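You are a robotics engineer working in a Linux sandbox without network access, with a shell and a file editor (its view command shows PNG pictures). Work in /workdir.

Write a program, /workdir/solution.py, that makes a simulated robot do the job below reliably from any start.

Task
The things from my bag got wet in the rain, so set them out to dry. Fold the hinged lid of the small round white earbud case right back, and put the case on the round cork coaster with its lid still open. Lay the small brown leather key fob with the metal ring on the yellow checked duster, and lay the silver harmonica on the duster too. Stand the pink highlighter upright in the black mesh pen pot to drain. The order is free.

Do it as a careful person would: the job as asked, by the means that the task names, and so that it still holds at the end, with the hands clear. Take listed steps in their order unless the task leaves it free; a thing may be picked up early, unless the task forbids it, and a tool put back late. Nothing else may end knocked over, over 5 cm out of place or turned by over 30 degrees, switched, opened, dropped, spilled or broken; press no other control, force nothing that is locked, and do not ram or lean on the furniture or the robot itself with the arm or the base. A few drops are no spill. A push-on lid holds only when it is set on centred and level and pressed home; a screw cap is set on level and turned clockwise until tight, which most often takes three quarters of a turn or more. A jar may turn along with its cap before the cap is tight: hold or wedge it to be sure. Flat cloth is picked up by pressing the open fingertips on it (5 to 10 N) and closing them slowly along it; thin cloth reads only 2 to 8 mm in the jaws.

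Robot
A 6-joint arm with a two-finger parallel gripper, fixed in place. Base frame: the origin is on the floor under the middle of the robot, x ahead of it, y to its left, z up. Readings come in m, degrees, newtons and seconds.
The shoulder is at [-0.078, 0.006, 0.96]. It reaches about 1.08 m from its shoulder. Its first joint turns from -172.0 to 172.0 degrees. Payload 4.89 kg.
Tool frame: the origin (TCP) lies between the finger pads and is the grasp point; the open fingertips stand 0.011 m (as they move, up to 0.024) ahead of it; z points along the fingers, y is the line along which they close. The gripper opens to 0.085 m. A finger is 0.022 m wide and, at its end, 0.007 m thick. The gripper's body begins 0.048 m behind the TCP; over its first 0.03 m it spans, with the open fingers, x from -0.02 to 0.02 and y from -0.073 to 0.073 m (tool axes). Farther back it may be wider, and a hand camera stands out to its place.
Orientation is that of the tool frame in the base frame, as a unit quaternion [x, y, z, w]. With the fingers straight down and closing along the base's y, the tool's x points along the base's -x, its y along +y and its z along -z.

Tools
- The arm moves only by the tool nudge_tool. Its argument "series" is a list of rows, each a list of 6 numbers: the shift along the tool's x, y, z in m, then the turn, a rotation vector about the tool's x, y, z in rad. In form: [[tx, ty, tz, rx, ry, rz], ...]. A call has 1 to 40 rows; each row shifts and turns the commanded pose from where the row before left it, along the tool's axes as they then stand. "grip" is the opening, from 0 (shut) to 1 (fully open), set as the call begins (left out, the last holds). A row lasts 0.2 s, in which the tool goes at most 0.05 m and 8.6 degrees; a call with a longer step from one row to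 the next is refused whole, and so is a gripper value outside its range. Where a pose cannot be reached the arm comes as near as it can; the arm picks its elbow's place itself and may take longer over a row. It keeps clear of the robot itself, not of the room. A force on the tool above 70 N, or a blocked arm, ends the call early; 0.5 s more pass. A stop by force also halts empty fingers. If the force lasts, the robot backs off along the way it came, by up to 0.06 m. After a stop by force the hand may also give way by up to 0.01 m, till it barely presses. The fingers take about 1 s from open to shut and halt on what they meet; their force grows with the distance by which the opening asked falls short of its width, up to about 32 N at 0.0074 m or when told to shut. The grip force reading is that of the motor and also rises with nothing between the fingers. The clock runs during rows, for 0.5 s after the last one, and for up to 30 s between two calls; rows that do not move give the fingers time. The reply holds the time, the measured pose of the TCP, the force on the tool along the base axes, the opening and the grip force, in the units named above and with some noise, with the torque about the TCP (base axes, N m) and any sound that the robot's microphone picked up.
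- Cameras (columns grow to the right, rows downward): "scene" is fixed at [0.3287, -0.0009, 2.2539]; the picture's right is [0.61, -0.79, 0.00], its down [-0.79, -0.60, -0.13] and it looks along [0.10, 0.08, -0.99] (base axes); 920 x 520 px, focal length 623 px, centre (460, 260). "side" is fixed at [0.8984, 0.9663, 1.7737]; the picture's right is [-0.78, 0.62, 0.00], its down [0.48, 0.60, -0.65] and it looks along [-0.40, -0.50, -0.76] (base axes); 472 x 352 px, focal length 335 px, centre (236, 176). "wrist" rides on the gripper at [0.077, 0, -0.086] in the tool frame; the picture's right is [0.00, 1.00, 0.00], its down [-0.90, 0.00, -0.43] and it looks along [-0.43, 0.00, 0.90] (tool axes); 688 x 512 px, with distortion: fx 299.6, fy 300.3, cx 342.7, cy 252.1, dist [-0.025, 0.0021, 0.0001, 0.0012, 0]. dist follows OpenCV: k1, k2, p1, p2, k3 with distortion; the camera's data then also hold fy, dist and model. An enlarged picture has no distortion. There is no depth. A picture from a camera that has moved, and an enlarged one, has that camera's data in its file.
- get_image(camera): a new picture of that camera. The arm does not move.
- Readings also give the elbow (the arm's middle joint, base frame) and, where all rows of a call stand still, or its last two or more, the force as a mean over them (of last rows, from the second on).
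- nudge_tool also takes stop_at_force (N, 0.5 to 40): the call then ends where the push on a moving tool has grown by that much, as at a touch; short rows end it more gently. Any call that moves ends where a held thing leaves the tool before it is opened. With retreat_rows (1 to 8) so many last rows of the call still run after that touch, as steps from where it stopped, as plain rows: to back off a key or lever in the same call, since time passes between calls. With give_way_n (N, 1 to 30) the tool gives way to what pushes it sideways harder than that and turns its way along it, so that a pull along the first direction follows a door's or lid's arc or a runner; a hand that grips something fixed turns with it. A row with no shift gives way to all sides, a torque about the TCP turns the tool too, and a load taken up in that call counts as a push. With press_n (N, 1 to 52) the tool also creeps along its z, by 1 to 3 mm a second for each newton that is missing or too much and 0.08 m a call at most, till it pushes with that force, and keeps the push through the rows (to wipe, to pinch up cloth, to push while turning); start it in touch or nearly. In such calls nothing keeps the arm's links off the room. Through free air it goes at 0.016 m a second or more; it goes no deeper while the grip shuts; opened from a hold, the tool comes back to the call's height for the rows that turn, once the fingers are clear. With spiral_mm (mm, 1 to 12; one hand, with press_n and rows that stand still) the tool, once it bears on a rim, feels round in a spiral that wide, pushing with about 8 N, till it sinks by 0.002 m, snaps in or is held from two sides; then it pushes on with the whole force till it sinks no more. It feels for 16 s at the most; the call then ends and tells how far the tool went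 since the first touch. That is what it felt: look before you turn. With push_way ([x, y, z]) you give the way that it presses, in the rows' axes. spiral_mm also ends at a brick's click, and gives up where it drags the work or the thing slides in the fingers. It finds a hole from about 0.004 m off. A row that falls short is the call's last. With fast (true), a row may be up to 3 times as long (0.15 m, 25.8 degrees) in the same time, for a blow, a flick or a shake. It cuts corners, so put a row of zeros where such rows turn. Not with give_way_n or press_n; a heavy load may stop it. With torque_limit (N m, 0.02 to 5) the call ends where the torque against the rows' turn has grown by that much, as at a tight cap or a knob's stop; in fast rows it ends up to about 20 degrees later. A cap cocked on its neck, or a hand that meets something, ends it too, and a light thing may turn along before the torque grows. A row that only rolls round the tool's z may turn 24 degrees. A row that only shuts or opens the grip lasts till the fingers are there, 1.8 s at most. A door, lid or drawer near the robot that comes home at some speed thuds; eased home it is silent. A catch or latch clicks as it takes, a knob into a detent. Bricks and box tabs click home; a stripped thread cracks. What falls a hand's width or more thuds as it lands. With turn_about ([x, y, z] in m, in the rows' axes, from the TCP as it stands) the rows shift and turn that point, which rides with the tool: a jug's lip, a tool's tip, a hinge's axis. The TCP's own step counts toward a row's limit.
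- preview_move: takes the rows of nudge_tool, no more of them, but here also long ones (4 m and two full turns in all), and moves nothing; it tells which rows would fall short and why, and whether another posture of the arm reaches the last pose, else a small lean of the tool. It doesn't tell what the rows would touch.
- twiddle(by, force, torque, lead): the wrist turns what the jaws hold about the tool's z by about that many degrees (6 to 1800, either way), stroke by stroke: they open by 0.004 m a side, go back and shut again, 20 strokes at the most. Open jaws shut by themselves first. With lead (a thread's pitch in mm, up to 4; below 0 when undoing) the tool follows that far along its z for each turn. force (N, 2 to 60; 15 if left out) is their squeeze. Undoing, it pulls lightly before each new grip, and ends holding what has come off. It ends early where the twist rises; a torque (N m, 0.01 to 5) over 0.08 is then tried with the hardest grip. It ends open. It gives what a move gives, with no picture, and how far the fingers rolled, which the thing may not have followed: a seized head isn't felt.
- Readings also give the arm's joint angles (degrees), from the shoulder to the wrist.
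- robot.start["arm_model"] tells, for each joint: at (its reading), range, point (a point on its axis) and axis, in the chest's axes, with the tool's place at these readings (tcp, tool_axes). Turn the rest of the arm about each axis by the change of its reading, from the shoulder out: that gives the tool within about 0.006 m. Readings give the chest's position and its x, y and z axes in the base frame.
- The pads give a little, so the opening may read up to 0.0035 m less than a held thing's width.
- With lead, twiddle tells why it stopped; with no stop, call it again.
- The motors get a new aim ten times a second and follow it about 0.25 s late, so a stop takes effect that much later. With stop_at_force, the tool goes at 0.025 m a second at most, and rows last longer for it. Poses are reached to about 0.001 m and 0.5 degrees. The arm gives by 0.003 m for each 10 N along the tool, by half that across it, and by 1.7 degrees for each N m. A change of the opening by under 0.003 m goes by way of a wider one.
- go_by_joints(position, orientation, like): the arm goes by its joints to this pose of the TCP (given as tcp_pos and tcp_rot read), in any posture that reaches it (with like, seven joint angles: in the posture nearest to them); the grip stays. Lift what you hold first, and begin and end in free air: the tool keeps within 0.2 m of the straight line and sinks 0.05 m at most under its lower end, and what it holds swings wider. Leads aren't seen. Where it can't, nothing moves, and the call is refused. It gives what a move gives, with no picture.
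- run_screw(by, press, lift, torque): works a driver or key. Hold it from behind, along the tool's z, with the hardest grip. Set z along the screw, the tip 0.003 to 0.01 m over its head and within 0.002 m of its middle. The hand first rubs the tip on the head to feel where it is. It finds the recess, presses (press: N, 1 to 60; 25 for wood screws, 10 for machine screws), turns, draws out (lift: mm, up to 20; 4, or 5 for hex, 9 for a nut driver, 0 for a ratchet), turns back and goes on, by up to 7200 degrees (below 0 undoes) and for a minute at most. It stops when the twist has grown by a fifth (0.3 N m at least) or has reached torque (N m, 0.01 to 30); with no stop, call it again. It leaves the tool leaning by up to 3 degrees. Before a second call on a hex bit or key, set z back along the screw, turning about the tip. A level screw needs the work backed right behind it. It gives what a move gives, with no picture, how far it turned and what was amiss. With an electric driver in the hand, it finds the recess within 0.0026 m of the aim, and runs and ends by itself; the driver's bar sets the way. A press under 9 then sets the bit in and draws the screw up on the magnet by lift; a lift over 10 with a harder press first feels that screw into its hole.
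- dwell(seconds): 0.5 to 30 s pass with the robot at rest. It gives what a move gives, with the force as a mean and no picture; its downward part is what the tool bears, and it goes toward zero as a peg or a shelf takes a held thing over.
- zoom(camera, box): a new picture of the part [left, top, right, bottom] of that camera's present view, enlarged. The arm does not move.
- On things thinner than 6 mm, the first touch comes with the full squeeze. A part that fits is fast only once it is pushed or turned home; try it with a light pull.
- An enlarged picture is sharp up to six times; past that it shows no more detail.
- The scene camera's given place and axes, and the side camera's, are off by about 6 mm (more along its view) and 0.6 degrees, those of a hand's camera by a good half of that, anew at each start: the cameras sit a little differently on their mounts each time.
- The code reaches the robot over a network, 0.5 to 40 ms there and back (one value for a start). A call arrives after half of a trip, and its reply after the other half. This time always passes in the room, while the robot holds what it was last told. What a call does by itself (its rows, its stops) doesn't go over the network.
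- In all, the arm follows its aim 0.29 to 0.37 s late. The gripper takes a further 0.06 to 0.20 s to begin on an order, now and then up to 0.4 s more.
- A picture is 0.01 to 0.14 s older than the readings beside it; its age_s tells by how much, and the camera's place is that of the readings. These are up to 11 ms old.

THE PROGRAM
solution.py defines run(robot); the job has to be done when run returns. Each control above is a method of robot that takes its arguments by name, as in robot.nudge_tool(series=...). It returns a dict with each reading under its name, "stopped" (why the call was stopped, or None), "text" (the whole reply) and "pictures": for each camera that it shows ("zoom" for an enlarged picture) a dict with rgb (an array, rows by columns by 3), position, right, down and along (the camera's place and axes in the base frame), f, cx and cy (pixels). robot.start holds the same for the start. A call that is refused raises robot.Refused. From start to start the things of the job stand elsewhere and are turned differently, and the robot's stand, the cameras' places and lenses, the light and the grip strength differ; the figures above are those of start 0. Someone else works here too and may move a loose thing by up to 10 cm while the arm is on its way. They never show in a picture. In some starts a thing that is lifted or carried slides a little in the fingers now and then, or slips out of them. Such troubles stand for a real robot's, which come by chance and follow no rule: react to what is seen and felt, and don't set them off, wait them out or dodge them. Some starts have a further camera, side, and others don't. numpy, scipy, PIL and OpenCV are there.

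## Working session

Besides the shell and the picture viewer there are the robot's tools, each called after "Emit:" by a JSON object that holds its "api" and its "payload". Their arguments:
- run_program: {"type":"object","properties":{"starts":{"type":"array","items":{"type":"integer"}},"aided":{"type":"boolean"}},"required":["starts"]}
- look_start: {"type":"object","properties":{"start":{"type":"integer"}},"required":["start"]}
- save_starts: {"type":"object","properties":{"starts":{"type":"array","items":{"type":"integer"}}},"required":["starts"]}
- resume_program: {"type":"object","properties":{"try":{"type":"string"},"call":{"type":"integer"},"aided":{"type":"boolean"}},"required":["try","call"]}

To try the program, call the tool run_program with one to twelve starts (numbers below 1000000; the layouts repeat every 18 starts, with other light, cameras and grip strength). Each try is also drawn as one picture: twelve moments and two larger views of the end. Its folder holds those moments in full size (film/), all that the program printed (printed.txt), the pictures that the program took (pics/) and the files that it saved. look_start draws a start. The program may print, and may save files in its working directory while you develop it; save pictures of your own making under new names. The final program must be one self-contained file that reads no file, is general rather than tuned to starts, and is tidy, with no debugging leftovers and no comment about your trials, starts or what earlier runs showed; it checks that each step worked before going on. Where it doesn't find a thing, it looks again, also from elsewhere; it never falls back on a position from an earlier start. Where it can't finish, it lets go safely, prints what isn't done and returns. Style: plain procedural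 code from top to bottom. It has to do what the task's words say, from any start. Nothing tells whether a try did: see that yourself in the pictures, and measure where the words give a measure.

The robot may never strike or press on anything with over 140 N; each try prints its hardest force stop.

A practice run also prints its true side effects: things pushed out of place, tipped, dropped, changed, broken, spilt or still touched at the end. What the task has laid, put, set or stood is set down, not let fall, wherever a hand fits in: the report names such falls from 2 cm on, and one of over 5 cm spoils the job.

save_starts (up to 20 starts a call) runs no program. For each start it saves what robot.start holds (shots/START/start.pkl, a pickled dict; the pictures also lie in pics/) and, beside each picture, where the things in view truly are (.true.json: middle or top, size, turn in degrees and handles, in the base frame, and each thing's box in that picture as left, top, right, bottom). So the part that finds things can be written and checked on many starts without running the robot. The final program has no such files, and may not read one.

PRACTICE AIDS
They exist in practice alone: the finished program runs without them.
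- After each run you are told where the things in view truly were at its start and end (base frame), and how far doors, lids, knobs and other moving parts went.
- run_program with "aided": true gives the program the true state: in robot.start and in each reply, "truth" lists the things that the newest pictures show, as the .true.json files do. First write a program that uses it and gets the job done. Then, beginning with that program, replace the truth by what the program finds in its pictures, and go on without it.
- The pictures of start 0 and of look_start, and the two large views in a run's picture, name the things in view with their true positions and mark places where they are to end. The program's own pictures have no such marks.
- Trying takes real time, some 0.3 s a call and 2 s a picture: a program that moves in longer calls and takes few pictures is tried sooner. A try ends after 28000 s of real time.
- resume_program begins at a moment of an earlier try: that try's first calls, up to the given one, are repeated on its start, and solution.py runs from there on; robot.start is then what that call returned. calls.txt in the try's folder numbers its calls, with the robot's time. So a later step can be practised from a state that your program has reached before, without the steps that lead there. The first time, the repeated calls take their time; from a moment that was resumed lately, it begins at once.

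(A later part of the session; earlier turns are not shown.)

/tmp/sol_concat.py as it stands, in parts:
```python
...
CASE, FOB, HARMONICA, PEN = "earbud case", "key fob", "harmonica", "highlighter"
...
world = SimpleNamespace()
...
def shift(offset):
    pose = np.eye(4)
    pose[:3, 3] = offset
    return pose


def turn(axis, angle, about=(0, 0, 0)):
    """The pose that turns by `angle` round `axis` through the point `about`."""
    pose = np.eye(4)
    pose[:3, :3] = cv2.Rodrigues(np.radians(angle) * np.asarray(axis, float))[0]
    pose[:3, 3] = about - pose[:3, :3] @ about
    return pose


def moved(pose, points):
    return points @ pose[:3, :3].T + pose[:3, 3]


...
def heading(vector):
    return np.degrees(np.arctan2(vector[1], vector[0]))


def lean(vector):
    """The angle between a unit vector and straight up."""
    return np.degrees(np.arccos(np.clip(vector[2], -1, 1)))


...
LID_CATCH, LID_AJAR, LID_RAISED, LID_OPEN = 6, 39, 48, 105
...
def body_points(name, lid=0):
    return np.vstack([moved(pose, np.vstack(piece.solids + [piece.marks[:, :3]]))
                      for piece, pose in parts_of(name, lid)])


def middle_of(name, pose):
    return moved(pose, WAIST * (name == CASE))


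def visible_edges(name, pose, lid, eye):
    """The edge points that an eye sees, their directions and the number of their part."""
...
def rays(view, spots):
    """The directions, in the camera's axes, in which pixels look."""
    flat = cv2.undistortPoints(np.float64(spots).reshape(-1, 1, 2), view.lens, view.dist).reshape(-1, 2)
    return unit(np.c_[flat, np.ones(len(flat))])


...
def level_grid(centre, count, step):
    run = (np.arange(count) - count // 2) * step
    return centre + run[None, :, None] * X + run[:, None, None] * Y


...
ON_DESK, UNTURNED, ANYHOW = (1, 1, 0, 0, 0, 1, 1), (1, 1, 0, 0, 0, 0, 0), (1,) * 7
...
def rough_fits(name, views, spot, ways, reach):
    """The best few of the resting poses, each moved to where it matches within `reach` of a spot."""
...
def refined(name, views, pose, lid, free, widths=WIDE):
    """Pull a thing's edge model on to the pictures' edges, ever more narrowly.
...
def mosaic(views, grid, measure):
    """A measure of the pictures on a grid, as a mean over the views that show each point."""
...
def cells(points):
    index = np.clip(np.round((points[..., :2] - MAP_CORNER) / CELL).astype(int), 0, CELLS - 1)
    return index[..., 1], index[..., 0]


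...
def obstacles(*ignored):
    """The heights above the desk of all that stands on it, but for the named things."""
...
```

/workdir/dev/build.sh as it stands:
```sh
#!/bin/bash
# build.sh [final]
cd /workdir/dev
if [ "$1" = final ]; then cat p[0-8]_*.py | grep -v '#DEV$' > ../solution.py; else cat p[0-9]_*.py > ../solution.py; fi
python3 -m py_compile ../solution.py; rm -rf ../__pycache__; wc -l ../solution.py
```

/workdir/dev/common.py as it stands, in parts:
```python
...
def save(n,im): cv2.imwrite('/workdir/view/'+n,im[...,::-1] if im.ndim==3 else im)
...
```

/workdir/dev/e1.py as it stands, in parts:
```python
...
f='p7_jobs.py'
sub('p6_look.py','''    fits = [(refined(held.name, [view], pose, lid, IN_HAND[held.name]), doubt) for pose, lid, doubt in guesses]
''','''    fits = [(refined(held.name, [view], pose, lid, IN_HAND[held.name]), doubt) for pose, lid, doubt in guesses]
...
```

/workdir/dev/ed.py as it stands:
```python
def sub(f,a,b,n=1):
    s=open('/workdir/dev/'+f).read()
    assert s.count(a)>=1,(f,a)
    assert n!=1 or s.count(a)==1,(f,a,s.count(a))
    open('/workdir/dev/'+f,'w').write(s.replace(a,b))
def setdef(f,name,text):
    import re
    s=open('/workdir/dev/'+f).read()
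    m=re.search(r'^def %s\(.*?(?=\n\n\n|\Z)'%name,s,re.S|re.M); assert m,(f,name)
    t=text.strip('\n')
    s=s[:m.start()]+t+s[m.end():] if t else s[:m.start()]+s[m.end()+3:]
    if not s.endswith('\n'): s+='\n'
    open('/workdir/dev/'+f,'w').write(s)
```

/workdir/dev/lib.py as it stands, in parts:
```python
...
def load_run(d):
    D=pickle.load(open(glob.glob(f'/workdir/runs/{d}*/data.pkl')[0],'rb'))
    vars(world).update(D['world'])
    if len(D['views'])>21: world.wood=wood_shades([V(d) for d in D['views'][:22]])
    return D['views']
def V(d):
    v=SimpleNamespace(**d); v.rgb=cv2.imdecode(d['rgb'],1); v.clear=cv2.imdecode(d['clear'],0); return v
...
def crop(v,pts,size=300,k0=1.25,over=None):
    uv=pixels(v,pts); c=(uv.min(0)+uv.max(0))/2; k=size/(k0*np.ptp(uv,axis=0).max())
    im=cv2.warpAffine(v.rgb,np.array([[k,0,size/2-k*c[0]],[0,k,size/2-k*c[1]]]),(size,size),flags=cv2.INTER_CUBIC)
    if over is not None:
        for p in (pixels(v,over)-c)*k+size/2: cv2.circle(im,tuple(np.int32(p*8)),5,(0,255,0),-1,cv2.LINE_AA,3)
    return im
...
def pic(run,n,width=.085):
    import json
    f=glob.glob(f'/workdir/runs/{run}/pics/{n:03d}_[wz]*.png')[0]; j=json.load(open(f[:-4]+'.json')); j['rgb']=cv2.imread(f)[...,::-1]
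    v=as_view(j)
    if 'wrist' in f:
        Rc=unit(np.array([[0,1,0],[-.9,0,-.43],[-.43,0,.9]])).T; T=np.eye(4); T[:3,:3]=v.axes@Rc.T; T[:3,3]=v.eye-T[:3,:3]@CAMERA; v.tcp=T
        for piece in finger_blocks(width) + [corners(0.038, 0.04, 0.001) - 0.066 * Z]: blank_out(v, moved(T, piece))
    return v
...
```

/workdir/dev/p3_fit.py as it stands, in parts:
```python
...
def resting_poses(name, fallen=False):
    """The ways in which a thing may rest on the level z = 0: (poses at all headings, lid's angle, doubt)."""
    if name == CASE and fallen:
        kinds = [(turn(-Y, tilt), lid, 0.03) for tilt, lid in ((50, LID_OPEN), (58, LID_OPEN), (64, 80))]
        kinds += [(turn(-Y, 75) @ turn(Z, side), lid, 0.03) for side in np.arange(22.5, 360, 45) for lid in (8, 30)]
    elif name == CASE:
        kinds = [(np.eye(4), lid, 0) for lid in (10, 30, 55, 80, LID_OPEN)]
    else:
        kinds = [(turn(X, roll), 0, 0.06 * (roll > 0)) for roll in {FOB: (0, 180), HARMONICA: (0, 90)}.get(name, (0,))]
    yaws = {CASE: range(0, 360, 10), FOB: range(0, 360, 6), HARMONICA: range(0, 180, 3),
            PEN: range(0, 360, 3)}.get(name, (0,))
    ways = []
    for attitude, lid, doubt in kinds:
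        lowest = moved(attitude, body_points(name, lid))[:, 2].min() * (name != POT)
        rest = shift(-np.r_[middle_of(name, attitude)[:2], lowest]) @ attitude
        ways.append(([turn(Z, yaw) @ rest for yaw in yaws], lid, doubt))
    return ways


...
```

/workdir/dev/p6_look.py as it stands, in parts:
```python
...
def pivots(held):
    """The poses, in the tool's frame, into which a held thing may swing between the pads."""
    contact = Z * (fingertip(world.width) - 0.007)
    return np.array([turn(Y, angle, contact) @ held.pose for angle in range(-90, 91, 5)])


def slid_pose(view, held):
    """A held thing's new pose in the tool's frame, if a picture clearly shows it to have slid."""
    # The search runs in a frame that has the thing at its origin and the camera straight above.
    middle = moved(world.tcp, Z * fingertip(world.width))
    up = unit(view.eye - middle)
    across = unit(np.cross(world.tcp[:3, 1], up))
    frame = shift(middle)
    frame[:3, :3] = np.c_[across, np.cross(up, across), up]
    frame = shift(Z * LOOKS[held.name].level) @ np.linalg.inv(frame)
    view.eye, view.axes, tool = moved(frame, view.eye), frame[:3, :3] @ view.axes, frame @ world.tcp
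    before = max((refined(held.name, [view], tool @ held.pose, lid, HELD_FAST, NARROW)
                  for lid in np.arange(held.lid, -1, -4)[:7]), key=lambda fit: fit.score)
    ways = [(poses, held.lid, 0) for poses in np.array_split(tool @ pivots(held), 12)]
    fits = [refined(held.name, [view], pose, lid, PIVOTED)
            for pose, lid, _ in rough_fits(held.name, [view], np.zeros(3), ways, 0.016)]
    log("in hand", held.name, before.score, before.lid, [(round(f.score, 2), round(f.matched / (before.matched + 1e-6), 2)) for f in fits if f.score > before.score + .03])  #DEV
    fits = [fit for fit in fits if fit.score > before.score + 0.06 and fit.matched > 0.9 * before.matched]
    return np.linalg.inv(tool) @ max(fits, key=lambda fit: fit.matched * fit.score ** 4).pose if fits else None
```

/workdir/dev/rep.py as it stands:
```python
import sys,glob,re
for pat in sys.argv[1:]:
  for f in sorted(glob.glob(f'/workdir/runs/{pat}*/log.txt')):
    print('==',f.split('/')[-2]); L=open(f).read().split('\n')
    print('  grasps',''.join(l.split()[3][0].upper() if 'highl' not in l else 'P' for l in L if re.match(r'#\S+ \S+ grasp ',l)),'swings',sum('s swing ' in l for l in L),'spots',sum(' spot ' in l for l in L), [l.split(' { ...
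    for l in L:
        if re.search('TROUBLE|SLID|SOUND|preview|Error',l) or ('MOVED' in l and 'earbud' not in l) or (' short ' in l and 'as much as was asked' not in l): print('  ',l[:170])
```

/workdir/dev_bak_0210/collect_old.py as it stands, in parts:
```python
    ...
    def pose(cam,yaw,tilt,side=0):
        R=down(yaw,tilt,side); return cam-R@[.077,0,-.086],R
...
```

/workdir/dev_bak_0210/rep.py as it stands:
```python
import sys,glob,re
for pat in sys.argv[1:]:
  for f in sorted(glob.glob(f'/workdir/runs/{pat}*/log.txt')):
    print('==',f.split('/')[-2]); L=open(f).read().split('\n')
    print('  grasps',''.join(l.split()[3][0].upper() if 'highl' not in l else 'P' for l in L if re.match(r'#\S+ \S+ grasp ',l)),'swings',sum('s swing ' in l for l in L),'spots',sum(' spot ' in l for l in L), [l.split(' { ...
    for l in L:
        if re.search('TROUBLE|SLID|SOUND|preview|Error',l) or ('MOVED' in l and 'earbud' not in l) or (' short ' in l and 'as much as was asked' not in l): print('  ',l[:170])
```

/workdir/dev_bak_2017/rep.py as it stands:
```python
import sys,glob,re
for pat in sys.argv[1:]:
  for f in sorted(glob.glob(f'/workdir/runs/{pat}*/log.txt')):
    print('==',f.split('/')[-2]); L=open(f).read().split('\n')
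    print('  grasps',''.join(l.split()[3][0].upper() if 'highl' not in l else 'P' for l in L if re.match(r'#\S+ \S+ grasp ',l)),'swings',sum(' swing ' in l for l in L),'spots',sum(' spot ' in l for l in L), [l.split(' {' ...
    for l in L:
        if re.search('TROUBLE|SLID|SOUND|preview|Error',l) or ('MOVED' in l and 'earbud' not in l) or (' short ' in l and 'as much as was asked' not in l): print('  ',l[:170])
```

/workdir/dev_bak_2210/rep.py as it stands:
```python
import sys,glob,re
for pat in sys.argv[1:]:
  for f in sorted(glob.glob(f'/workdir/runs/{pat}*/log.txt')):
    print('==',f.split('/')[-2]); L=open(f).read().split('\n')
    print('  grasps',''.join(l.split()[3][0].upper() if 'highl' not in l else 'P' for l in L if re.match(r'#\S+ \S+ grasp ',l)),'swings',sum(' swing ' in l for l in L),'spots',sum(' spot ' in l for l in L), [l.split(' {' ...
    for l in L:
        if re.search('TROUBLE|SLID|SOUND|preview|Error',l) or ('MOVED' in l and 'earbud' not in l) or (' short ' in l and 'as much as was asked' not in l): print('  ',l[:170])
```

View /tmp/s.png

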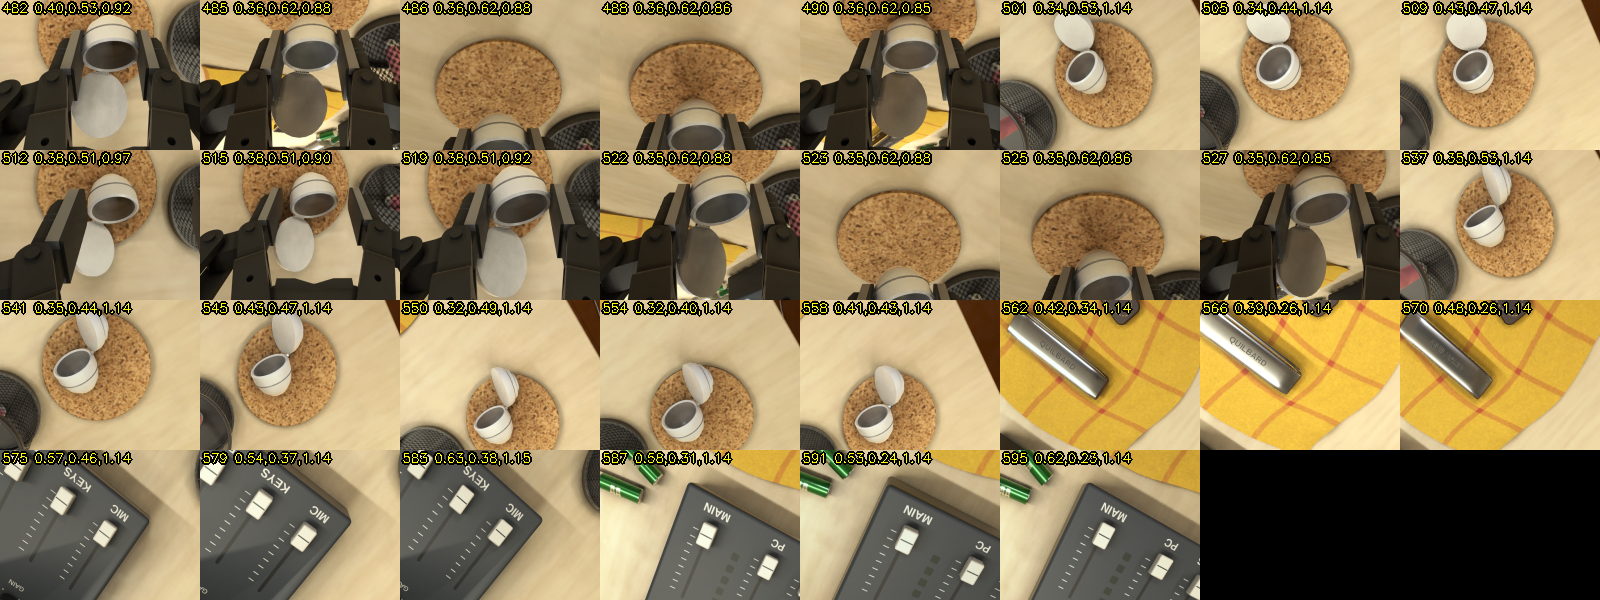

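```bash
cd /workdir/dev; ls /workdir/runs/033_start77/pics | grep -E "^(53[5-9]|54[0-9])" | tr '\n' ' '; cat > /tmp/e.py <<'E'
from lib import *
world.desk=.75; world.things={}
vs=[pic('033_start77',n) for n in (538,542,546)]
# centre
v=vs[0]; 
def hit(v,px,z):
    d=v.axes@rays(v,[px])[0]; return v.eye+d*(z-v.eye[2])/d[2]
h,w=v.rgb.shape[:2]
spot=hit(v,(w*83/200,h*73/150),.775); spot[2]=.756; print(spot)
ways=[]
for tilt in (45,60,75):
  for side in (-90,-70,-50,-25,25,50,70,90):
    for lid in (80,105):
        att=turn(-Y,tilt)@turn(Z,side)
        lowest = moved(att, body_points(CASE, lid))[:, 2].min()
        rest = shift(-np.r_[middle_of(CASE, att)[:2], lowest]) @ att
        ways.append(([turn(Z, yaw) @ rest for yaw in range(0,360,10)], lid, 0))
t=time.time()
R=rough_fits(CASE,vs,spot,ways,.02); print(time.time()-t)
F=sorted([refined(CASE,vs,p,l,ANYHOW) for p,l,_ in R],key=lambda f:-f.score)
for f in F:
    up=f.pose[2,:3]; print(round(f.score,2),f.pose[:3,3],lean(f.pose[:3,2]),'side',-heading(up),'lid',f.lid, moved(f.pose,body_points(CASE,f.lid))[:,2].min())
f=F[0]
save('/tmp/s.png',np.hstack([crop(v,moved(f.pose,body_points(CASE,f.lid)),400,over=visible_edges(CASE,f.pose,f.lid,v.eye)[0]) for v in vs]))
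E
python3 - < /tmp/e.py
```

```text
537_wrist.json 537_wrist.png 538_zoom.json 538_zoom.png 541_wrist.json 541_wrist.png 542_zoom.json 542_zoom.png 545_wrist.json 545_wrist.png 546_zoom.json 546_zoom.png [0.4254 0.5109 0.756 ]
17.554503202438354
0.73 [0.4277 0.5303 0.7647] 69.71158706898079 side -69.24763539825044 lid 104.168409694933 0.7519859048054068
0.73 [0.4277 0.5303 0.7647] 69.71164523709977 side -69.2473900422174 lid 104.16815285459505 0.7519862274380277
0.73 [0.4277 0.5303 0.7647] 69.71148418699374 side -69.24775341400499 lid 104.1686309571447 0.7519859529630438
0.73 [0.4277 0.5303 0.7647] 69.71155725751154 side -69.24774203902498 lid 104.16830985371983 0.7519859237279498
0.73 [0.4277 0.5303 0.7647] 69.71170763787293 side -69.2475355379067 lid 104.16837755645669 0.7519860704828006
0.53 [0.4274 0.5302 0.7653] 69.85260099323358 side -82.67661197871563 lid 93.48098260102286 0.7526535972042206
0.46 [0.4275 0.5269 0.7553] 43.05464966508986 side -50.89893188500874 lid 108.0 0.7490331957971561
0.45 [0.4274 0.5303 0.7648] 69.71964213788048 side -107.478970345507 lid 86.735480286178 0.7520516274770529
0.43 [0.4267 0.5275 0.7546] 43.9030662767932 side -55.30986596551474 lid 108.0 0.7481936899176134
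0.43 [0.4265 0.5276 0.7547] 44.131199557908296 side -56.03874173215523 lid 108.0 0.7481658910312408
0.43 [0.4257 0.5277 0.7556] 44.376086303810624 side -59.013600768026116 lid 108.0 0.7489810894423892
0.39 [0.4232 0.5289 0.7577] 46.55392026772053 side -64.89475483730031 lid 108.0 0.7506557370126165
```

View /tmp/s.png

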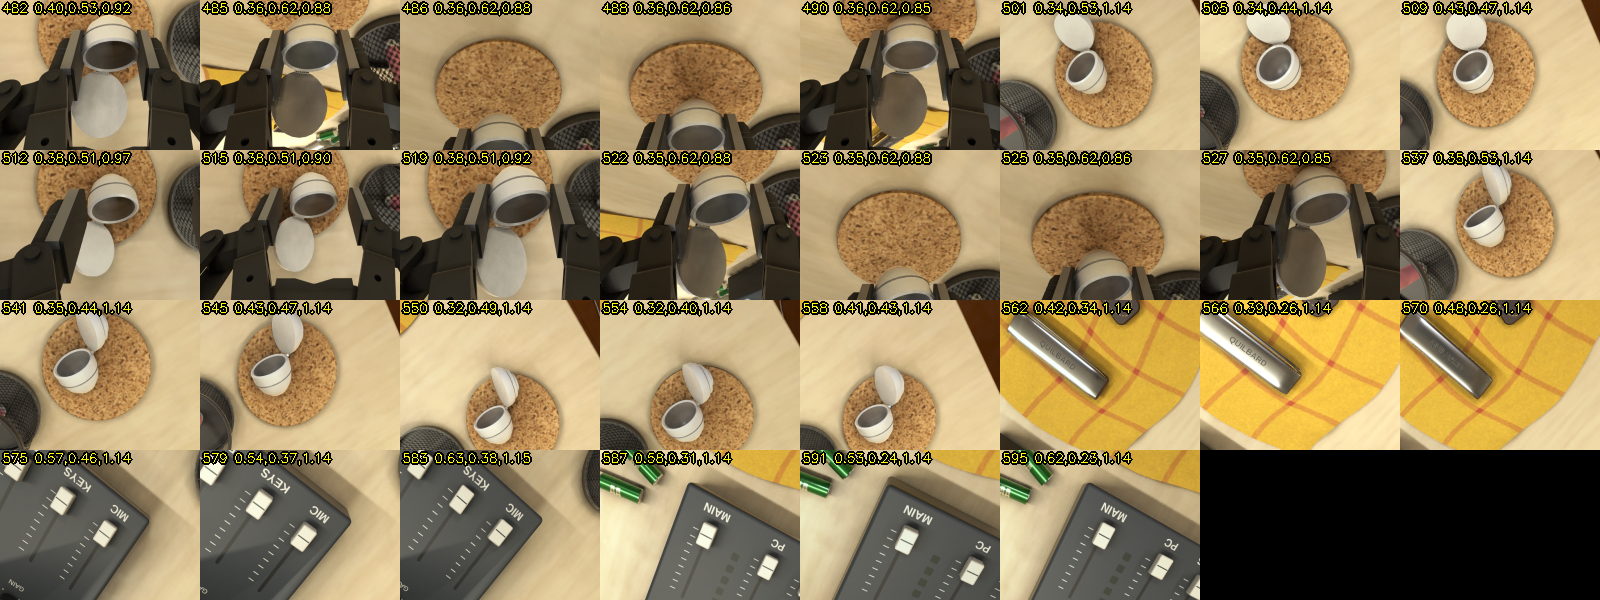

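```bash
cd /workdir/dev; grep -n "def save" -A4 common.py; cat > /tmp/e.py <<'E'
from ed import *
sub('p3_fit.py','''        kinds = [(turn(-Y, tilt), lid, 0.03) for tilt, lid in ((50, LID_OPEN), (58, LID_OPEN), (64, 80))]
        kinds += [(turn(-Y, 75) @ turn(Z, side), lid, 0.03) for side in np.arange(22.5, 360, 45) for lid in (8, 30)]
''','''        lying = [(50, 0, LID_OPEN), (58, 0, LID_OPEN), (64, 0, 80), (70, 0, 55)]
        lying += [(54 + abs(side) / 4.5, side, lid) for side in (-70, -35, 35, 70) for lid in (65, LID_OPEN)]
        lying += [(75, side, lid) for side in np.arange(22.5, 360, 45) for lid in (8, 30)]
        kinds = [(turn(-Y, tilt) @ turn(Z, side), lid, 0.03) for tilt, side, lid in lying]
''')
sub('p6_look.py','''    ways = [(poses, held.lid, 0) for poses in np.array_split(tool @ pivots(held), 12)]''','''    ways = [(poses, before.lid, 0) for poses in np.array_split(tool @ pivots(held), 12)]''')
E
python3 - < /tmp/e.py; ./build.sh
```

```text
21:def save(n,im): cv2.imwrite('/workdir/view/'+n,im[...,::-1] if im.ndim==3 else im)
22-def grid(ims,n):
23-    h=max(i.shape[0] for i in ims); w=max(i.shape[1] for i in ims)
24-    o=np.zeros((h*((len(ims)+n-1)//n),w*n,3),np.uint8)
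25-    for k,i in enumerate(ims):
1734 ../solution.py
```

Emit:
{"api": "run_program", "payload": {"starts": [75,76,77], "aided": true}}

```text
start 75: the program ran to its end; ended at 680 s after 471 calls; force stops 0; side effects: none; picture: runs/040_start75/film.png
truly, at the start (base frame, m): earbud case lid middle [0.201, 0.732, 0.796], turned to 29.7 degrees (shut 0.0, open 105.0); earbud case middle [0.197, 0.737, 0.767], turned -143.0 degrees; coaster middle [0.48, 0.508, 0.753], turned -91.0 degrees; key fob middle [0.343, 0.94, 0.756], turned 90.0 degrees; duster middle [0.499, 0.275, 0.751], its own corners [[0.388, 0.155, 0.751], [0.603, 0.16, 0.753], [0.601, 0.379, 0.753], [0.386, 0.375, 0.752]], 100% lying open; harmonica middle [0.767, 0.532, 0.76], turned -80.0 degrees; highlighter middle [0.49, 0.583, 0.758], turned 179.0 degrees; pen pot middle [0.623, 0.655, 0.799], turned 146.0 degrees
truly, at the end (base frame, m): earbud case lid middle [0.48, 0.483, 0.799], turned to 104.9 degrees (shut 0.0, open 105.0); earbud case middle [0.48, 0.514, 0.77], turned 179.0 degrees; coaster middle [0.481, 0.508, 0.753], turned -91.0 degrees; key fob middle [0.471, 0.272, 0.754], turned 88.0 degrees; duster middle [0.499, 0.275, 0.751], its own corners [[0.388, 0.155, 0.751], [0.603, 0.16, 0.753], [0.601, 0.379, 0.753], [0.386, 0.376, 0.752]], 100% lying open; harmonica middle [0.54, 0.277, 0.761], turned -89.0 degrees; highlighter middle [0.624, 0.654, 0.815], turned 124.0 degrees; pen pot middle [0.623, 0.655, 0.799], turned 146.0 degrees; microphone fader middle [0.678, 0.438, 0.802], slid to 0.0 (shut 0.0, open 0.06); keyboard fader middle [0.678, 0.394, 0.802], slid to 0.0 (shut 0.0, open 0.06); computer fader middle [0.678, 0.35, 0.802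], slid to 0.0 (shut 0.0, open 0.06); microphone gain knob middle [0.792, 0.438, 0.803], turned to -135.0 degrees (shut -135.0, open 135.0); main fader middle [0.678, 0.288, 0.802], slid to 0.0 (shut 0.0, open 0.06); keyboard gain knob middle [0.792, 0.394, 0.803], turned to -135.0 degrees (shut -135.0, open 135.0); memory stick middle [0.724, 0.675, 0.754], turned 20.0 degrees; computer gain knob middle [0.792, 0.35, 0.803], turned to -135.0 degrees (shut -135.0, open 135.0)
truly, parts that move: earbud case lid turns from 0 (shut) to 105 (open) degrees: 29.7 at the start, 28 to 105 on the way, 104.9 at the end; right arrow key slides from 0 (shut) to 4 (open) mm: -0 at the start, -0 to -0 on the way, -0 at the end; down arrow key slides from 0 (shut) to 4 (open) mm: -0 at the start, -0 to -0 on the way, -0 at the end; up arrow key slides from 0 (shut) to 4 (open) mm: -0 at the start, -0 to -0 on the way, -0 at the end; PgDn key slides from 0 (shut) to 4 (open) mm: -0 at the start, -0 to -0 on the way, -0 at the end; PgUp key slides from 0 (shut) to 4 (open) mm: -0 at the start, -0 to -0 on the way, -0 at the end; left arrow key slides from 0 (shut) to 4 (open) mm: -0 at the start, -0 to -0 on the way, -0 at the end; End key slides from 0 (shut) to 4 (open) mm: -0 at the start, -0 to -0 on the way, -0 at the end

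start 76: the program ran to its end; ended at 682 s after 479 calls; force stops 0; side effects: none; picture: runs/040_start76/film.png
truly, at the start (base frame, m): earbud case lid middle [0.148, 0.791, 0.796], turned to 29.7 degrees (shut 0.0, open 105.0); earbud case middle [0.154, 0.789, 0.767], turned 74.0 degrees; coaster middle [0.351, 0.476, 0.753], turned 159.0 degrees; key fob middle [0.315, 0.77, 0.756], turned -139.0 degrees; duster middle [0.449, 0.275, 0.751], its own corners [[0.338, 0.155, 0.751], [0.553, 0.16, 0.753], [0.551, 0.379, 0.753], [0.336, 0.375, 0.752]], 100% lying open; harmonica middle [0.56, 0.631, 0.76], turned 10.0 degrees; highlighter middle [0.441, 0.635, 0.758], turned -101.0 degrees; pen pot middle [0.68, 0.583, 0.799], turned 65.0 degrees
truly, at the end (base frame, m): earbud case lid middle [0.341, 0.493, 0.799], turned to 105.0 degrees (shut 0.0, open 105.0); earbud case middle [0.356, 0.466, 0.77], turned 30.0 degrees; coaster middle [0.351, 0.476, 0.753], turned 159.0 degrees; key fob middle [0.449, 0.248, 0.754], turned 180.0 degrees; duster middle [0.449, 0.275, 0.751], its own corners [[0.338, 0.155, 0.751], [0.553, 0.16, 0.753], [0.551, 0.379, 0.753], [0.336, 0.375, 0.752]], 100% lying open; harmonica middle [0.449, 0.315, 0.761], turned 0.0 degrees; highlighter middle [0.679, 0.583, 0.815], turned -40.0 degrees; pen pot middle [0.68, 0.583, 0.799], turned 65.0 degrees; microphone fader middle [0.628, 0.438, 0.802], slid to 0.0 (shut 0.0, open 0.06); keyboard fader middle [0.628, 0.394, 0.802], slid to 0.0 (shut 0.0, open 0.06); computer fader middle [0.628, 0.35, 0.802], slid to 0.0 (shut 0.0, open 0.06); main fader middle [0.628, 0.288, 0.802], slid to 0.0 (shut 0.0, open 0.06); microphone gain knob middle [0.742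, 0.438, 0.803], turned to -135.0 degrees (shut -135.0, open 135.0); keyboard gain knob middle [0.742, 0.394, 0.803], turned to -135.0 degrees (shut -135.0, open 135.0); mixer middle [0.72, 0.36, 0.772], turned -90.0 degrees; computer gain knob middle [0.742, 0.35, 0.803], turned to -135.0 degrees (shut -135.0, open 135.0)
truly, parts that move: earbud case lid turns from 0 (shut) to 105 (open) degrees: 29.7 at the start, 28.7 to 105 on the way, 105 at the end; G5 piano key turns from 0 (shut) to 3 (open) degrees: -0 at the start, -0 to -0 on the way, -0 at the end; F5 piano key turns from 0 (shut) to 3 (open) degrees: -0 at the start, -0 to -0 on the way, -0 at the end; A5 piano key turns from 0 (shut) to 3 (open) degrees: -0 at the start, -0 to -0 on the way, -0 at the end; B5 piano key turns from 0 (shut) to 3 (open) degrees: -0 at the start, -0 to -0 on the way, -0 at the end; E5 piano key turns from 0 (shut) to 3 (open) degrees: -0 at the start, -0 to -0 on the way, -0 at the end; D5 piano key turns from 0 (shut) to 3 (open) degrees: -0 at the start, -0 to -0 on the way, -0 at the end; C6 piano key turns from 0 (shut) to 3 (open) degrees: -0 at the start, -0 to -0 on the way, -0 at the end

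start 77: the program ran to its end; ended at 773 s after 513 calls; force stops 0; side effects: none; picture: runs/040_start77/film.png
truly, at the start (base frame, m): earbud case lid middle [0.256, 0.778, 0.796], turned to 29.7 degrees (shut 0.0, open 105.0); earbud case middle [0.252, 0.783, 0.767], turned -141.0 degrees; coaster middle [0.407, 0.521, 0.753], turned 0.0 degrees; key fob middle [0.174, 0.75, 0.756], turned -178.0 degrees; duster middle [0.449, 0.275, 0.751], its own corners [[0.338, 0.155, 0.751], [0.553, 0.16, 0.753], [0.551, 0.379, 0.753], [0.336, 0.375, 0.752]], 100% lying open; harmonica middle [0.655, 0.537, 0.76], turned 112.0 degrees; highlighter middle [0.483, 0.642, 0.758], turned -164.0 degrees; pen pot middle [0.513, 0.506, 0.799], turned -178.0 degrees; B5 piano key middle [0.048, 0.9, 0.805], turned to -0.0 degrees (shut 0.0, open 3.0); A5 piano key middle [0.022, 0.9, 0.805], turned to -0.0 degrees (shut 0.0, open 3.0); C6 piano key middle [0.068, 0.909, 0.805], turned to -0.0 degrees (shut 0.0, open 3.0); G5 piano key middle [-0.003, 0.899, 0.805], turned to -0.0 degrees (shut 0.0, open 3.0); F5 piano key middle [-0.028, 0.897, 0.804], turned to -0.0 degrees (shut 0.0, open 3.0); E5 piano key middle [-0.046, 0.898, 0.804], turned to -0.0 degrees (shut 0.0, open 3.0); A sharp 5 piano key middle [0.036, 0.928, 0.809], turned to -0.0 degrees (shut 0.0, open 3.0)
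truly, at the end (base frame, m): earbud case lid middle [0.399, 0.546, 0.799], turned to 105.0 degrees (shut 0.0, open 105.0); earbud case middle [0.405, 0.516, 0.77], turned 11.0 degrees; coaster middle [0.407, 0.521, 0.753], turned 0.0 degrees; key fob middle [0.403, 0.289, 0.754], turned -107.0 degrees; duster middle [0.449, 0.275, 0.751], its own corners [[0.338, 0.155, 0.751], [0.554, 0.16, 0.753], [0.551, 0.379, 0.753], [0.336, 0.375, 0.752]], 100% lying open; harmonica middle [0.49, 0.273, 0.761], turned 90.0 degrees; highlighter middle [0.512, 0.504, 0.815], turned 170.0 degrees; pen pot middle [0.513, 0.506, 0.799], turned -178.0 degrees; microphone fader middle [0.628, 0.438, 0.802], slid to 0.0 (shut 0.0, open 0.06); keyboard fader middle [0.628, 0.394, 0.802], slid to 0.0 (shut 0.0, open 0.06); computer fader middle [0.628, 0.35, 0.802], slid to 0.0 (shut 0.0, open 0.06); main fader middle [0.628, 0.288, 0.802], slid to 0.0 (shut 0.0, open 0.06); microphone gain knob middle [0.742, 0.438, 0.803], turned to -135.0 degrees (shut -135.0, open 135.0); keyboard gain knob middle [0.742, 0.394, 0.803], turned to -135.0 degrees (shut -135.0, open 135.0); memory stick middle [0.674, 0.675, 0.754], turned 20.0 degrees; computer gain knob middle [0.742, 0.35, 0.803], turned to -135.0 degrees (shut -135.0, open 135.0)
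truly, parts that move: earbud case lid turns from 0 (shut) to 105 (open) degrees: 29.7 at the start, 22.4 to 105 on the way, 105 at the end; B5 piano key turns from 0 (shut) to 3 (open) degrees: -0 at the start, -0 to -0 on the way, -0 at the end; A5 piano key turns from 0 (shut) to 3 (open) degrees: -0 at the start, -0 to -0 on the way, -0 at the end; C6 piano key turns from 0 (shut) to 3 (open) degrees: -0 at the start, -0 to -0 on the way, -0 at the end; G5 piano key turns from 0 (shut) to 3 (open) degrees: -0 at the start, -0 to -0 on the way, -0 at the end; F5 piano key turns from 0 (shut) to 3 (open) degrees: -0 at the start, -0 to -0 on the way, -0 at the end; E5 piano key turns from 0 (shut) to 3 (open) degrees: -0 at the start, -0 to -0 on the way, -0 at the end; A sharp 5 piano key turns from 0 (shut) to 3 (open) degrees: -0 at the start, -0 to -0 on the way, -0 at the end
```

```bash
cd /workdir/dev; python3 rep.py 040; cp -r /workdir/dev /workdir/dev_bak_0300; grep -v " spot " /workdir/runs/040_start75/log.txt | cut -c1-220 | sed -n 1,70p
```

```text
== 040_start75
  grasps HKPE swings 2 spots 18 ['#471 680s cpu 232.3 undone']
== 040_start76
  grasps HHKPE swings 2 spots 23 ['#479 682s cpu 232.6 undone']
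   #180 262s MOVED harmonica [0.56, 0.631, 0.76] 10 [0.513, 0.604, 0.76] 11 0 last seen 179 tcp [0.5587,0.6308,0.8477]
   #180 262s TROUBLE harmonica RuntimeError('the fingers met something beside the harmonica')
== 040_start77
  grasps HKPEE swings 3 spots 24 ['#513 773s cpu 294.6 undone']
   #365 611s sits earbud case ('SLID', (np.float64(0.008858200154677294), np.float64(14.6113789224638))) ERR [3.6,-1.3,0.7] 3.1 tilt 8 lid 23.0
#94 93s mount [1.4,0.1,0.7,0.7,-3.2,2.9] 20277 0.4144
#94 93s desk 0.75 [0.1805,0.3185] 5.412
#106 135s fit earbud case [0.1974,0.7373,0.7517] 127.3 lean 0 lid 30.48 around 0.18 score 0.78 colour 0.54 ERR [0.4,0.3,-1.8] 0.3 tilt 0 lid 29.7
#118 158s fit key fob [0.3315,0.9412,0.7533] 90.58 lean 0 lid 0 around 0.04 score 0.68 colour 0.78 ERR [1.5,1.2,-2.7] 0.6 tilt 1
#130 179s fit highlighter [0.4911,0.5827,0.7588] 178.9 lean 0 lid 0 around 0.00 score 0.73 colour 0.71 ERR [1.1,-0.3,0.8] -0.1 tilt 0
#142 197s fit pen pot [0.622,0.6536,0.7504] -6.02 lean 0 lid 0 around 0.15 score 0.68 colour 0.89 ERR [-1.0,-1.4,0.4] -0.0 tilt 0
#154 215s fit coaster [0.4804,0.5075,0.7504] 4.402 lean 0 lid 0 around 0.01 score 0.70 colour 0.83 ERR [0.4,-0.5,0.4] 0.0 tilt 0
#163 229s duster 0.04622 [0.5001,0.2754,0.752]
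#175 249s fit harmonica [0.7673,0.5317,0.7607] 97.3 lean 0 lid 0 around 0.37 score 0.62 colour 0.78 ERR [0.3,-0.3,0.7] 177.3 tilt 0
#175 249s grasp harmonica 2.239 open 0.044 [0.768,0.5264,0.7801] z [-0.0329,0.2567,-0.9659] y [0.9919,0.1271,0.0] [23.9,63.1,0.0,48.8,116.3,75.6,107.2] 0.01397
#178 260s fit pen pot [0.6235,0.655,0.7504] -10.26 lean 0 lid 0 around 0.27 score 0.70 colour 0.81 ERR [0.5,-0.0,0.4] -0.0 tilt 0
#179 260s fit harmonica [0.7682,0.5319,0.7607] 100.1 lean 0 lid 0 around 0.45 score 0.74 colour 0.86 ERR [1.2,-0.1,0.7] -179.9 tilt 0
#181 265s fit harmonica [0.7688,0.5305,0.7607] 99.98 lean 0 lid 0 around 0.46 score 0.73 colour 0.78 ERR [1.8,-1.5,0.7] 180.0 tilt 0
#183 268s width 0.0282
#184 269s place harmonica 3.762 [0.5401,0.271,0.7815] z [-0.0016,0.2593,-0.9658] x [-0.006,0.9658,0.2593] [8.6,26.8,0.0,120.0,149.0,75.1,98.5]
#187 278s duster there 0.5698 0.9771
#189 280s duster there 0.5731 0.9801
#190 281s short stopped in row 4: the force on the tool changed by as much as was asked; the commanded pose now lies on the row's line, as far along as the tool got True 0.01123 0.5177 [0.0, -0.1, 1.7] []
#190 281s down True -0.00079 0.0282
#191 281s inhand down 0.0282 ERR [-0.6,-1.8,0.5] 179.4 tilt 0
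#207 300s fit harmonica [0.5423,0.2765,0.7607] 90.59 lean 0 lid 0 around 0.00 score 0.72 colour 0.76 ERR [2.3,-0.5,-0.3] 179.6 tilt 0
#207 300s grasp key fob 4.96 open 0.043 [0.3317,0.9211,0.776] z [-0.0021,0.2079,-0.9781] y [-0.9999,-0.0101,0.0] [64.2,78.1,0.0,19.8,108.6,84.7,-25.9] 0.01835
#210 317s fit key fob [0.3313,0.9418,0.7533] 89.79 lean 0 lid 0 around 0.04 score 0.69 colour 0.80 ERR [1.3,1.8,-2.7] -0.2 tilt 1
#211 322s short stopped in row 20: the force on the tool changed by as much as was asked; the commanded pose now lies on the row's line, as far along as the tool got True 0.008603 0.3137 [1.1, 0.5, 0.8] []
#211 322s touch True 0.002578 -8.387e-05
#213 323s fit key fob [0.3317,0.9436,0.7533] 91.17 lean 0 lid 0 around 0.05 score 0.63 colour 0.74 ERR [1.7,3.6,-2.7] 1.2 tilt 1
#215 326s width 0.028
#216 327s place key fob 3.939 [0.4597,0.2528,0.781] z [0.0014,0.2055,-0.9787] x [-0.0203,-0.9785,-0.2055] [9.6,19.7,0.0,132.2,154.0,78.3,-79.0]
#219 337s duster there 0.6857 0.7964
#221 338s duster there 0.631 0.8008
#222 340s short stopped in row 5: the force on the tool changed by as much as was asked; the commanded pose now lies on the row's line, as far along as the tool got True 0.008714 0.344 [0.0, 0.4, 1.4] []
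#222 340s down True -0.00345 0.028
#223 340s inhand down 0.028 ERR [-0.5,2.4,-3.0] 2.3 tilt 4
#239 355s fit key fob [0.4594,0.2719,0.7525] 88.79 lean 0 lid 0 around 0.00 score 0.68 colour 0.45 ERR [1.4,-0.6,-1.5] 0.8 tilt 1
#239 355s grasp highlighter 2.832 open 0.033 [0.4366,0.5838,0.7763] z [0.707,-0.0141,-0.7071] y [-0.0199,-0.9998,0.0] [58.3,48.8,0.0,100.7,176.5,127.5,-129.9] 0.009532
#242 367s fit pen pot [0.6228,0.6552,0.7504] -3.313 lean 0 lid 0 around 0.20 score 0.62 colour 0.86 ERR [-0.2,0.2,0.4] -0.0 tilt 0
#243 367s fit highlighter [0.4907,0.5829,0.7588] 178.9 lean 0 lid 0 around 0.01 score 0.77 colour 0.67 ERR [0.7,-0.1,0.8] -0.1 tilt 0
#244 372s short stopped in row 20: the force on the tool changed by as much as was asked; the commanded pose now lies on the row's line, as far along as the tool got True 0.004846 0.09456 [-0.3, 0.5, 1.5] []
#244 372s touch True -0.001381 -5.163e-05
#246 373s fit highlighter [0.4907,0.5832,0.7588] 178.9 lean 0 lid 0 around 0.01 score 0.79 colour 0.63 ERR [0.7,0.2,0.8] -0.1 tilt 0
#248 376s width 0.017
#250 378s in hand highlighter 0.7422 0 []
#250 378s sits highlighter False ERR [0.2,-1.2,-0.1] -0.1 tilt 0
#250 378s place highlighter 0.7686 [0.6318,0.64,0.8721] z [-0.355,0.6112,-0.7074] x [0.3521,-0.6136,-0.7068] [27.4,55.4,0.0,57.6,110.3,45.1,-93.6]
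#253 385s in hand highlighter 0.7326 0 []
#253 385s sits highlighter False ERR [-1.0,-0.1,-0.5] -61.1 tilt 90
#254 385s fit pen pot [0.6243,0.654,0.7504] -4.018 lean 0 lid 0 around 0.26 score 0.65 colour 0.81 ERR [1.3,-1.0,0.4] -0.0 tilt 0
#256 388s fit pen pot [0.6243,0.6542,0.7504] -1.117 lean 0 lid 0 around 0.20 score 0.61 colour 0.82 ERR [1.3,-0.8,0.4] -0.0 tilt 0
#257 394s short stopped in row 22: the force on the tool changed by as much as was asked; the commanded pose now lies on the row's line, as far along as the tool got True 0.01025 0.2528 [0.4, 0.3, 1.4] []
#257 394s down True -0.001805 0.017
#258 394s inhand down 0.017 ERR [-0.6,-0.0,-0.4] -41.5 tilt 90
#274 410s pink 483
#274 410s grasp earbud case 0.9163 open 0.054 [0.1974,0.7373,0.7826] z [-0.0,-0.0,-1.0] y [-0.7959,-0.6055,0.0] [69.1,47.7,0.0,76.6,124.4,90.0,-58.1] 0.03
#277 438s fit earbud case [0.1969,0.7379,0.7517] 128.1 lean 0 lid 29.54 around 0.19 score 0.77 colour 0.55 ERR [-0.1,0.9,-1.8] 1.1 tilt 0 lid 29.6
#279 443s fit earbud case [0.197,0.7379,0.7517] 127.3 lean 0 lid 30.91 around 0.04 score 0.76 colour 0.27 ERR [-0.0,0.9,-1.8] 0.3 tilt 0 lid 29.6
#281 446s width 0.0375
#283 447s in hand earbud case 0.7698 26.91 []
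#283 447s sits earbud case False ERR [-0.2,0.2,-0.9] 0.3 tilt 1 lid 29.4
#283 447s place earbud case 3.178 [0.4804,0.5074,0.7881] z [0.0001,0.0069,-1.0] x [0.018,-0.9998,-0.0069] [38.5,37.4,0.0,95.8,133.4,89.7,-52.5]
#286 472s in hand earbud case 0.8046 26.91 []
#286 472s sits earbud case False ERR [-0.5,0.6,-1.5] -0.1 tilt 1 lid 29.3
#287 472s fit coaster [0.4807,0.5079,0.7504] 3.587 lean 0 lid 0 around 0.01 score 0.76 colour 0.80 ERR [0.7,-0.1,0.4] 0.0 tilt 0
#289 475s fit coaster [0.4807,0.5077,0.7504] -1.317 lean 0 lid 0 around 0.03 score 0.78 colour 0.63 ERR [0.7,-0.3,0.4] 0.0 tilt 0
#290 477s short stopped in row 5: the force on the tool changed by as much as was asked; the commanded pose now lies on the row's line, as far along as the tool got True 0.01032 0.1801 [-0.5, 0.6, 1.6] []
#290 477s down True -0.00175 0.0375
#291 477s in hand earbud case 0.8004 30.91 []
#291 477s sits earbud case False ERR [0.1,0.8,-1.8] -0.1 tilt 1 lid 29.3
#294 482s inhand down 0.0375 ERR [-0.3,1.2,-1.8] -0.1 tilt 1 lid 29.0
#310 497s fit earbud case [0.4814,0.5073,0.7564] 89 lean 0 lid 29.57 around 0.00 score 0.80 colour 0.60 ERR [0.4,0.3,-0.1] -0.0 tilt 0 lid 29.0
#310 497s swing 7 29.57 [-0.0,0.0,-1.0] [38.4,35.3,0.0,95.2,130.5,90.0,-50.6] [31.9,31.5,0.0,107.4,149.2,74.6,-55.7]
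```

```bash
cd /workdir/dev; cat > /tmp/e.py <<'E'
from lib import *
D=load_run('040_start75')
T={}
for d in D: T.update(d['truth'])
for k,v in T.items():
    if 'mouse' in k or 'button' in k or 'wheel' in k: print(k,{a:b for a,b in v.items() if a in('centre','size','yaw','top')})
c=np.r_[T['mouse']['centre'][:2],.765]
g=level_grid(c,500,.0006)
vs=[V(d) for d in D if 107<=d['call']<=118][0::2]
rgb=np.uint8(mosaic(vs[1:2],g,lambda r:np.float32(r).transpose(2,0,1)).transpose(1,2,0)*1.3)
h=obstacles()[cells(g)]
col=cv2.applyColorMap(np.uint8(np.clip(h/.05,0,1)*255),cv2.COLORMAP_TURBO)[...,::-1]
h2=world.heights[cells(g)]
col2=cv2.applyColorMap(np.uint8(np.clip(h2/.05,0,1)*255),cv2.COLORMAP_TURBO)[...,::-1].copy(); col2[~world.solid[cells(g)]]=128
save('a.png',np.hstack([rgb,np.uint8(rgb*.6+col*.4),col2])[::-1])
E
python3 - < /tmp/e.py
```

```text
computer mouse {'centre': [0.45, 0.89, 0.772], 'size': [0.062, 0.112, 0.038], 'yaw': 8.0}
right mouse button {'centre': [0.46, 0.913, 0.774]}
left mouse button {'centre': [0.434, 0.91, 0.774]}
mouse wheel {'centre': [0.446, 0.916, 0.778]}
remote back button {'centre': [0.237, 0.893, 0.77]}
remote menu button {'centre': [0.247, 0.9, 0.77]}
remote info button {'centre': [0.257, 0.908, 0.77]}
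remote left button {'centre': [0.227, 0.907, 0.77]}
remote ok button {'centre': [0.237, 0.915, 0.77]}
remote right button {'centre': [0.247, 0.922, 0.77]}
remote volume down button {'centre': [0.216, 0.921, 0.77]}
remote 0 button {'centre': [0.226, 0.929, 0.77]}Traceback (most recent call last):
  File "<stdin>", line 7, in <module>
KeyError: 'mouse'
```

View /workdir/view/a.png

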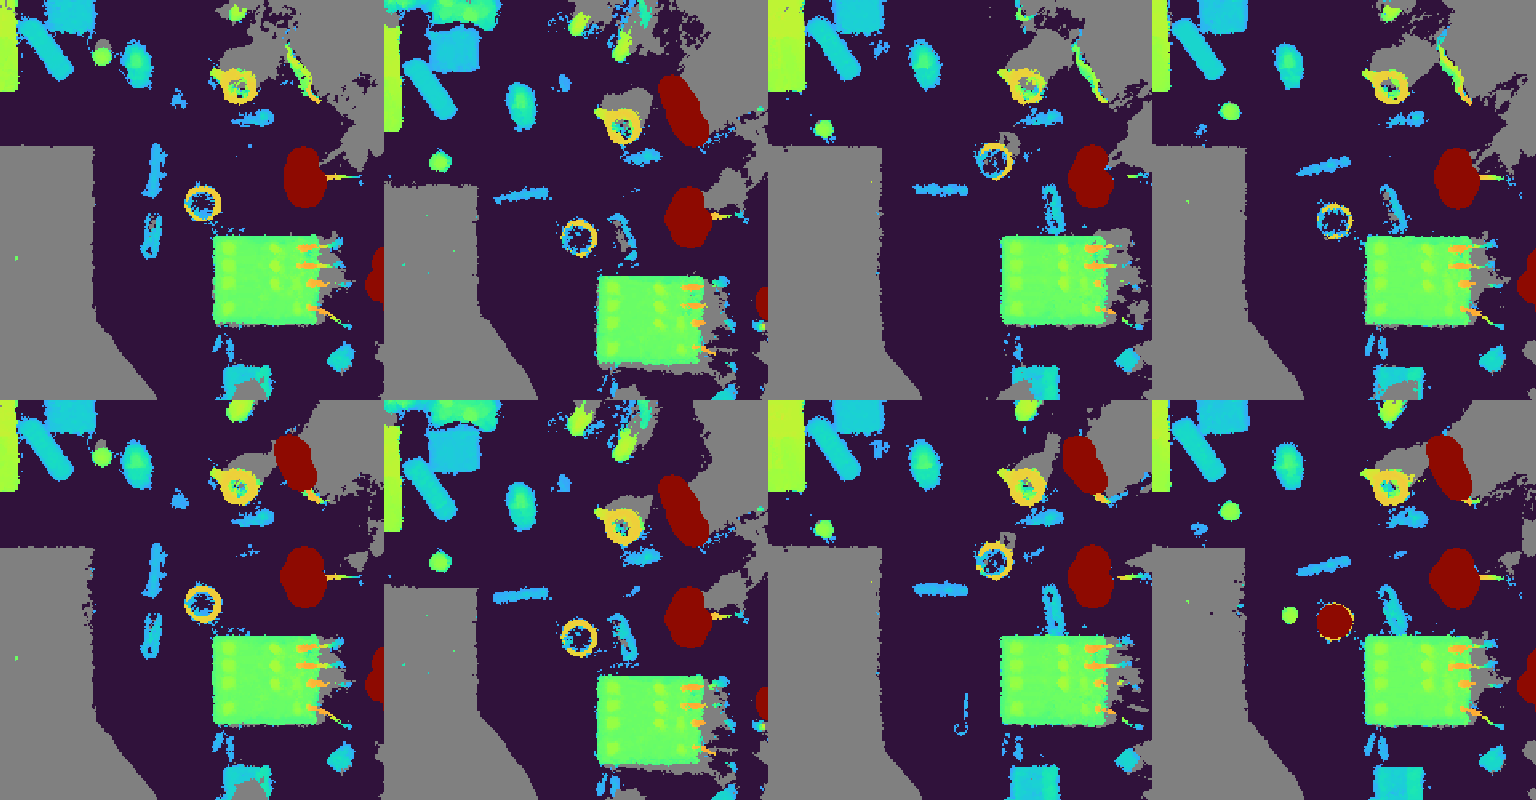

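```bash
cd /workdir/dev; sed -i "s/T\['mouse'\]/T['computer mouse']/; /if 'mouse' in k/d; /^for k,v in T.items/d" /tmp/e.py; python3 - < /tmp/e.py
```

```text
(no output)
```

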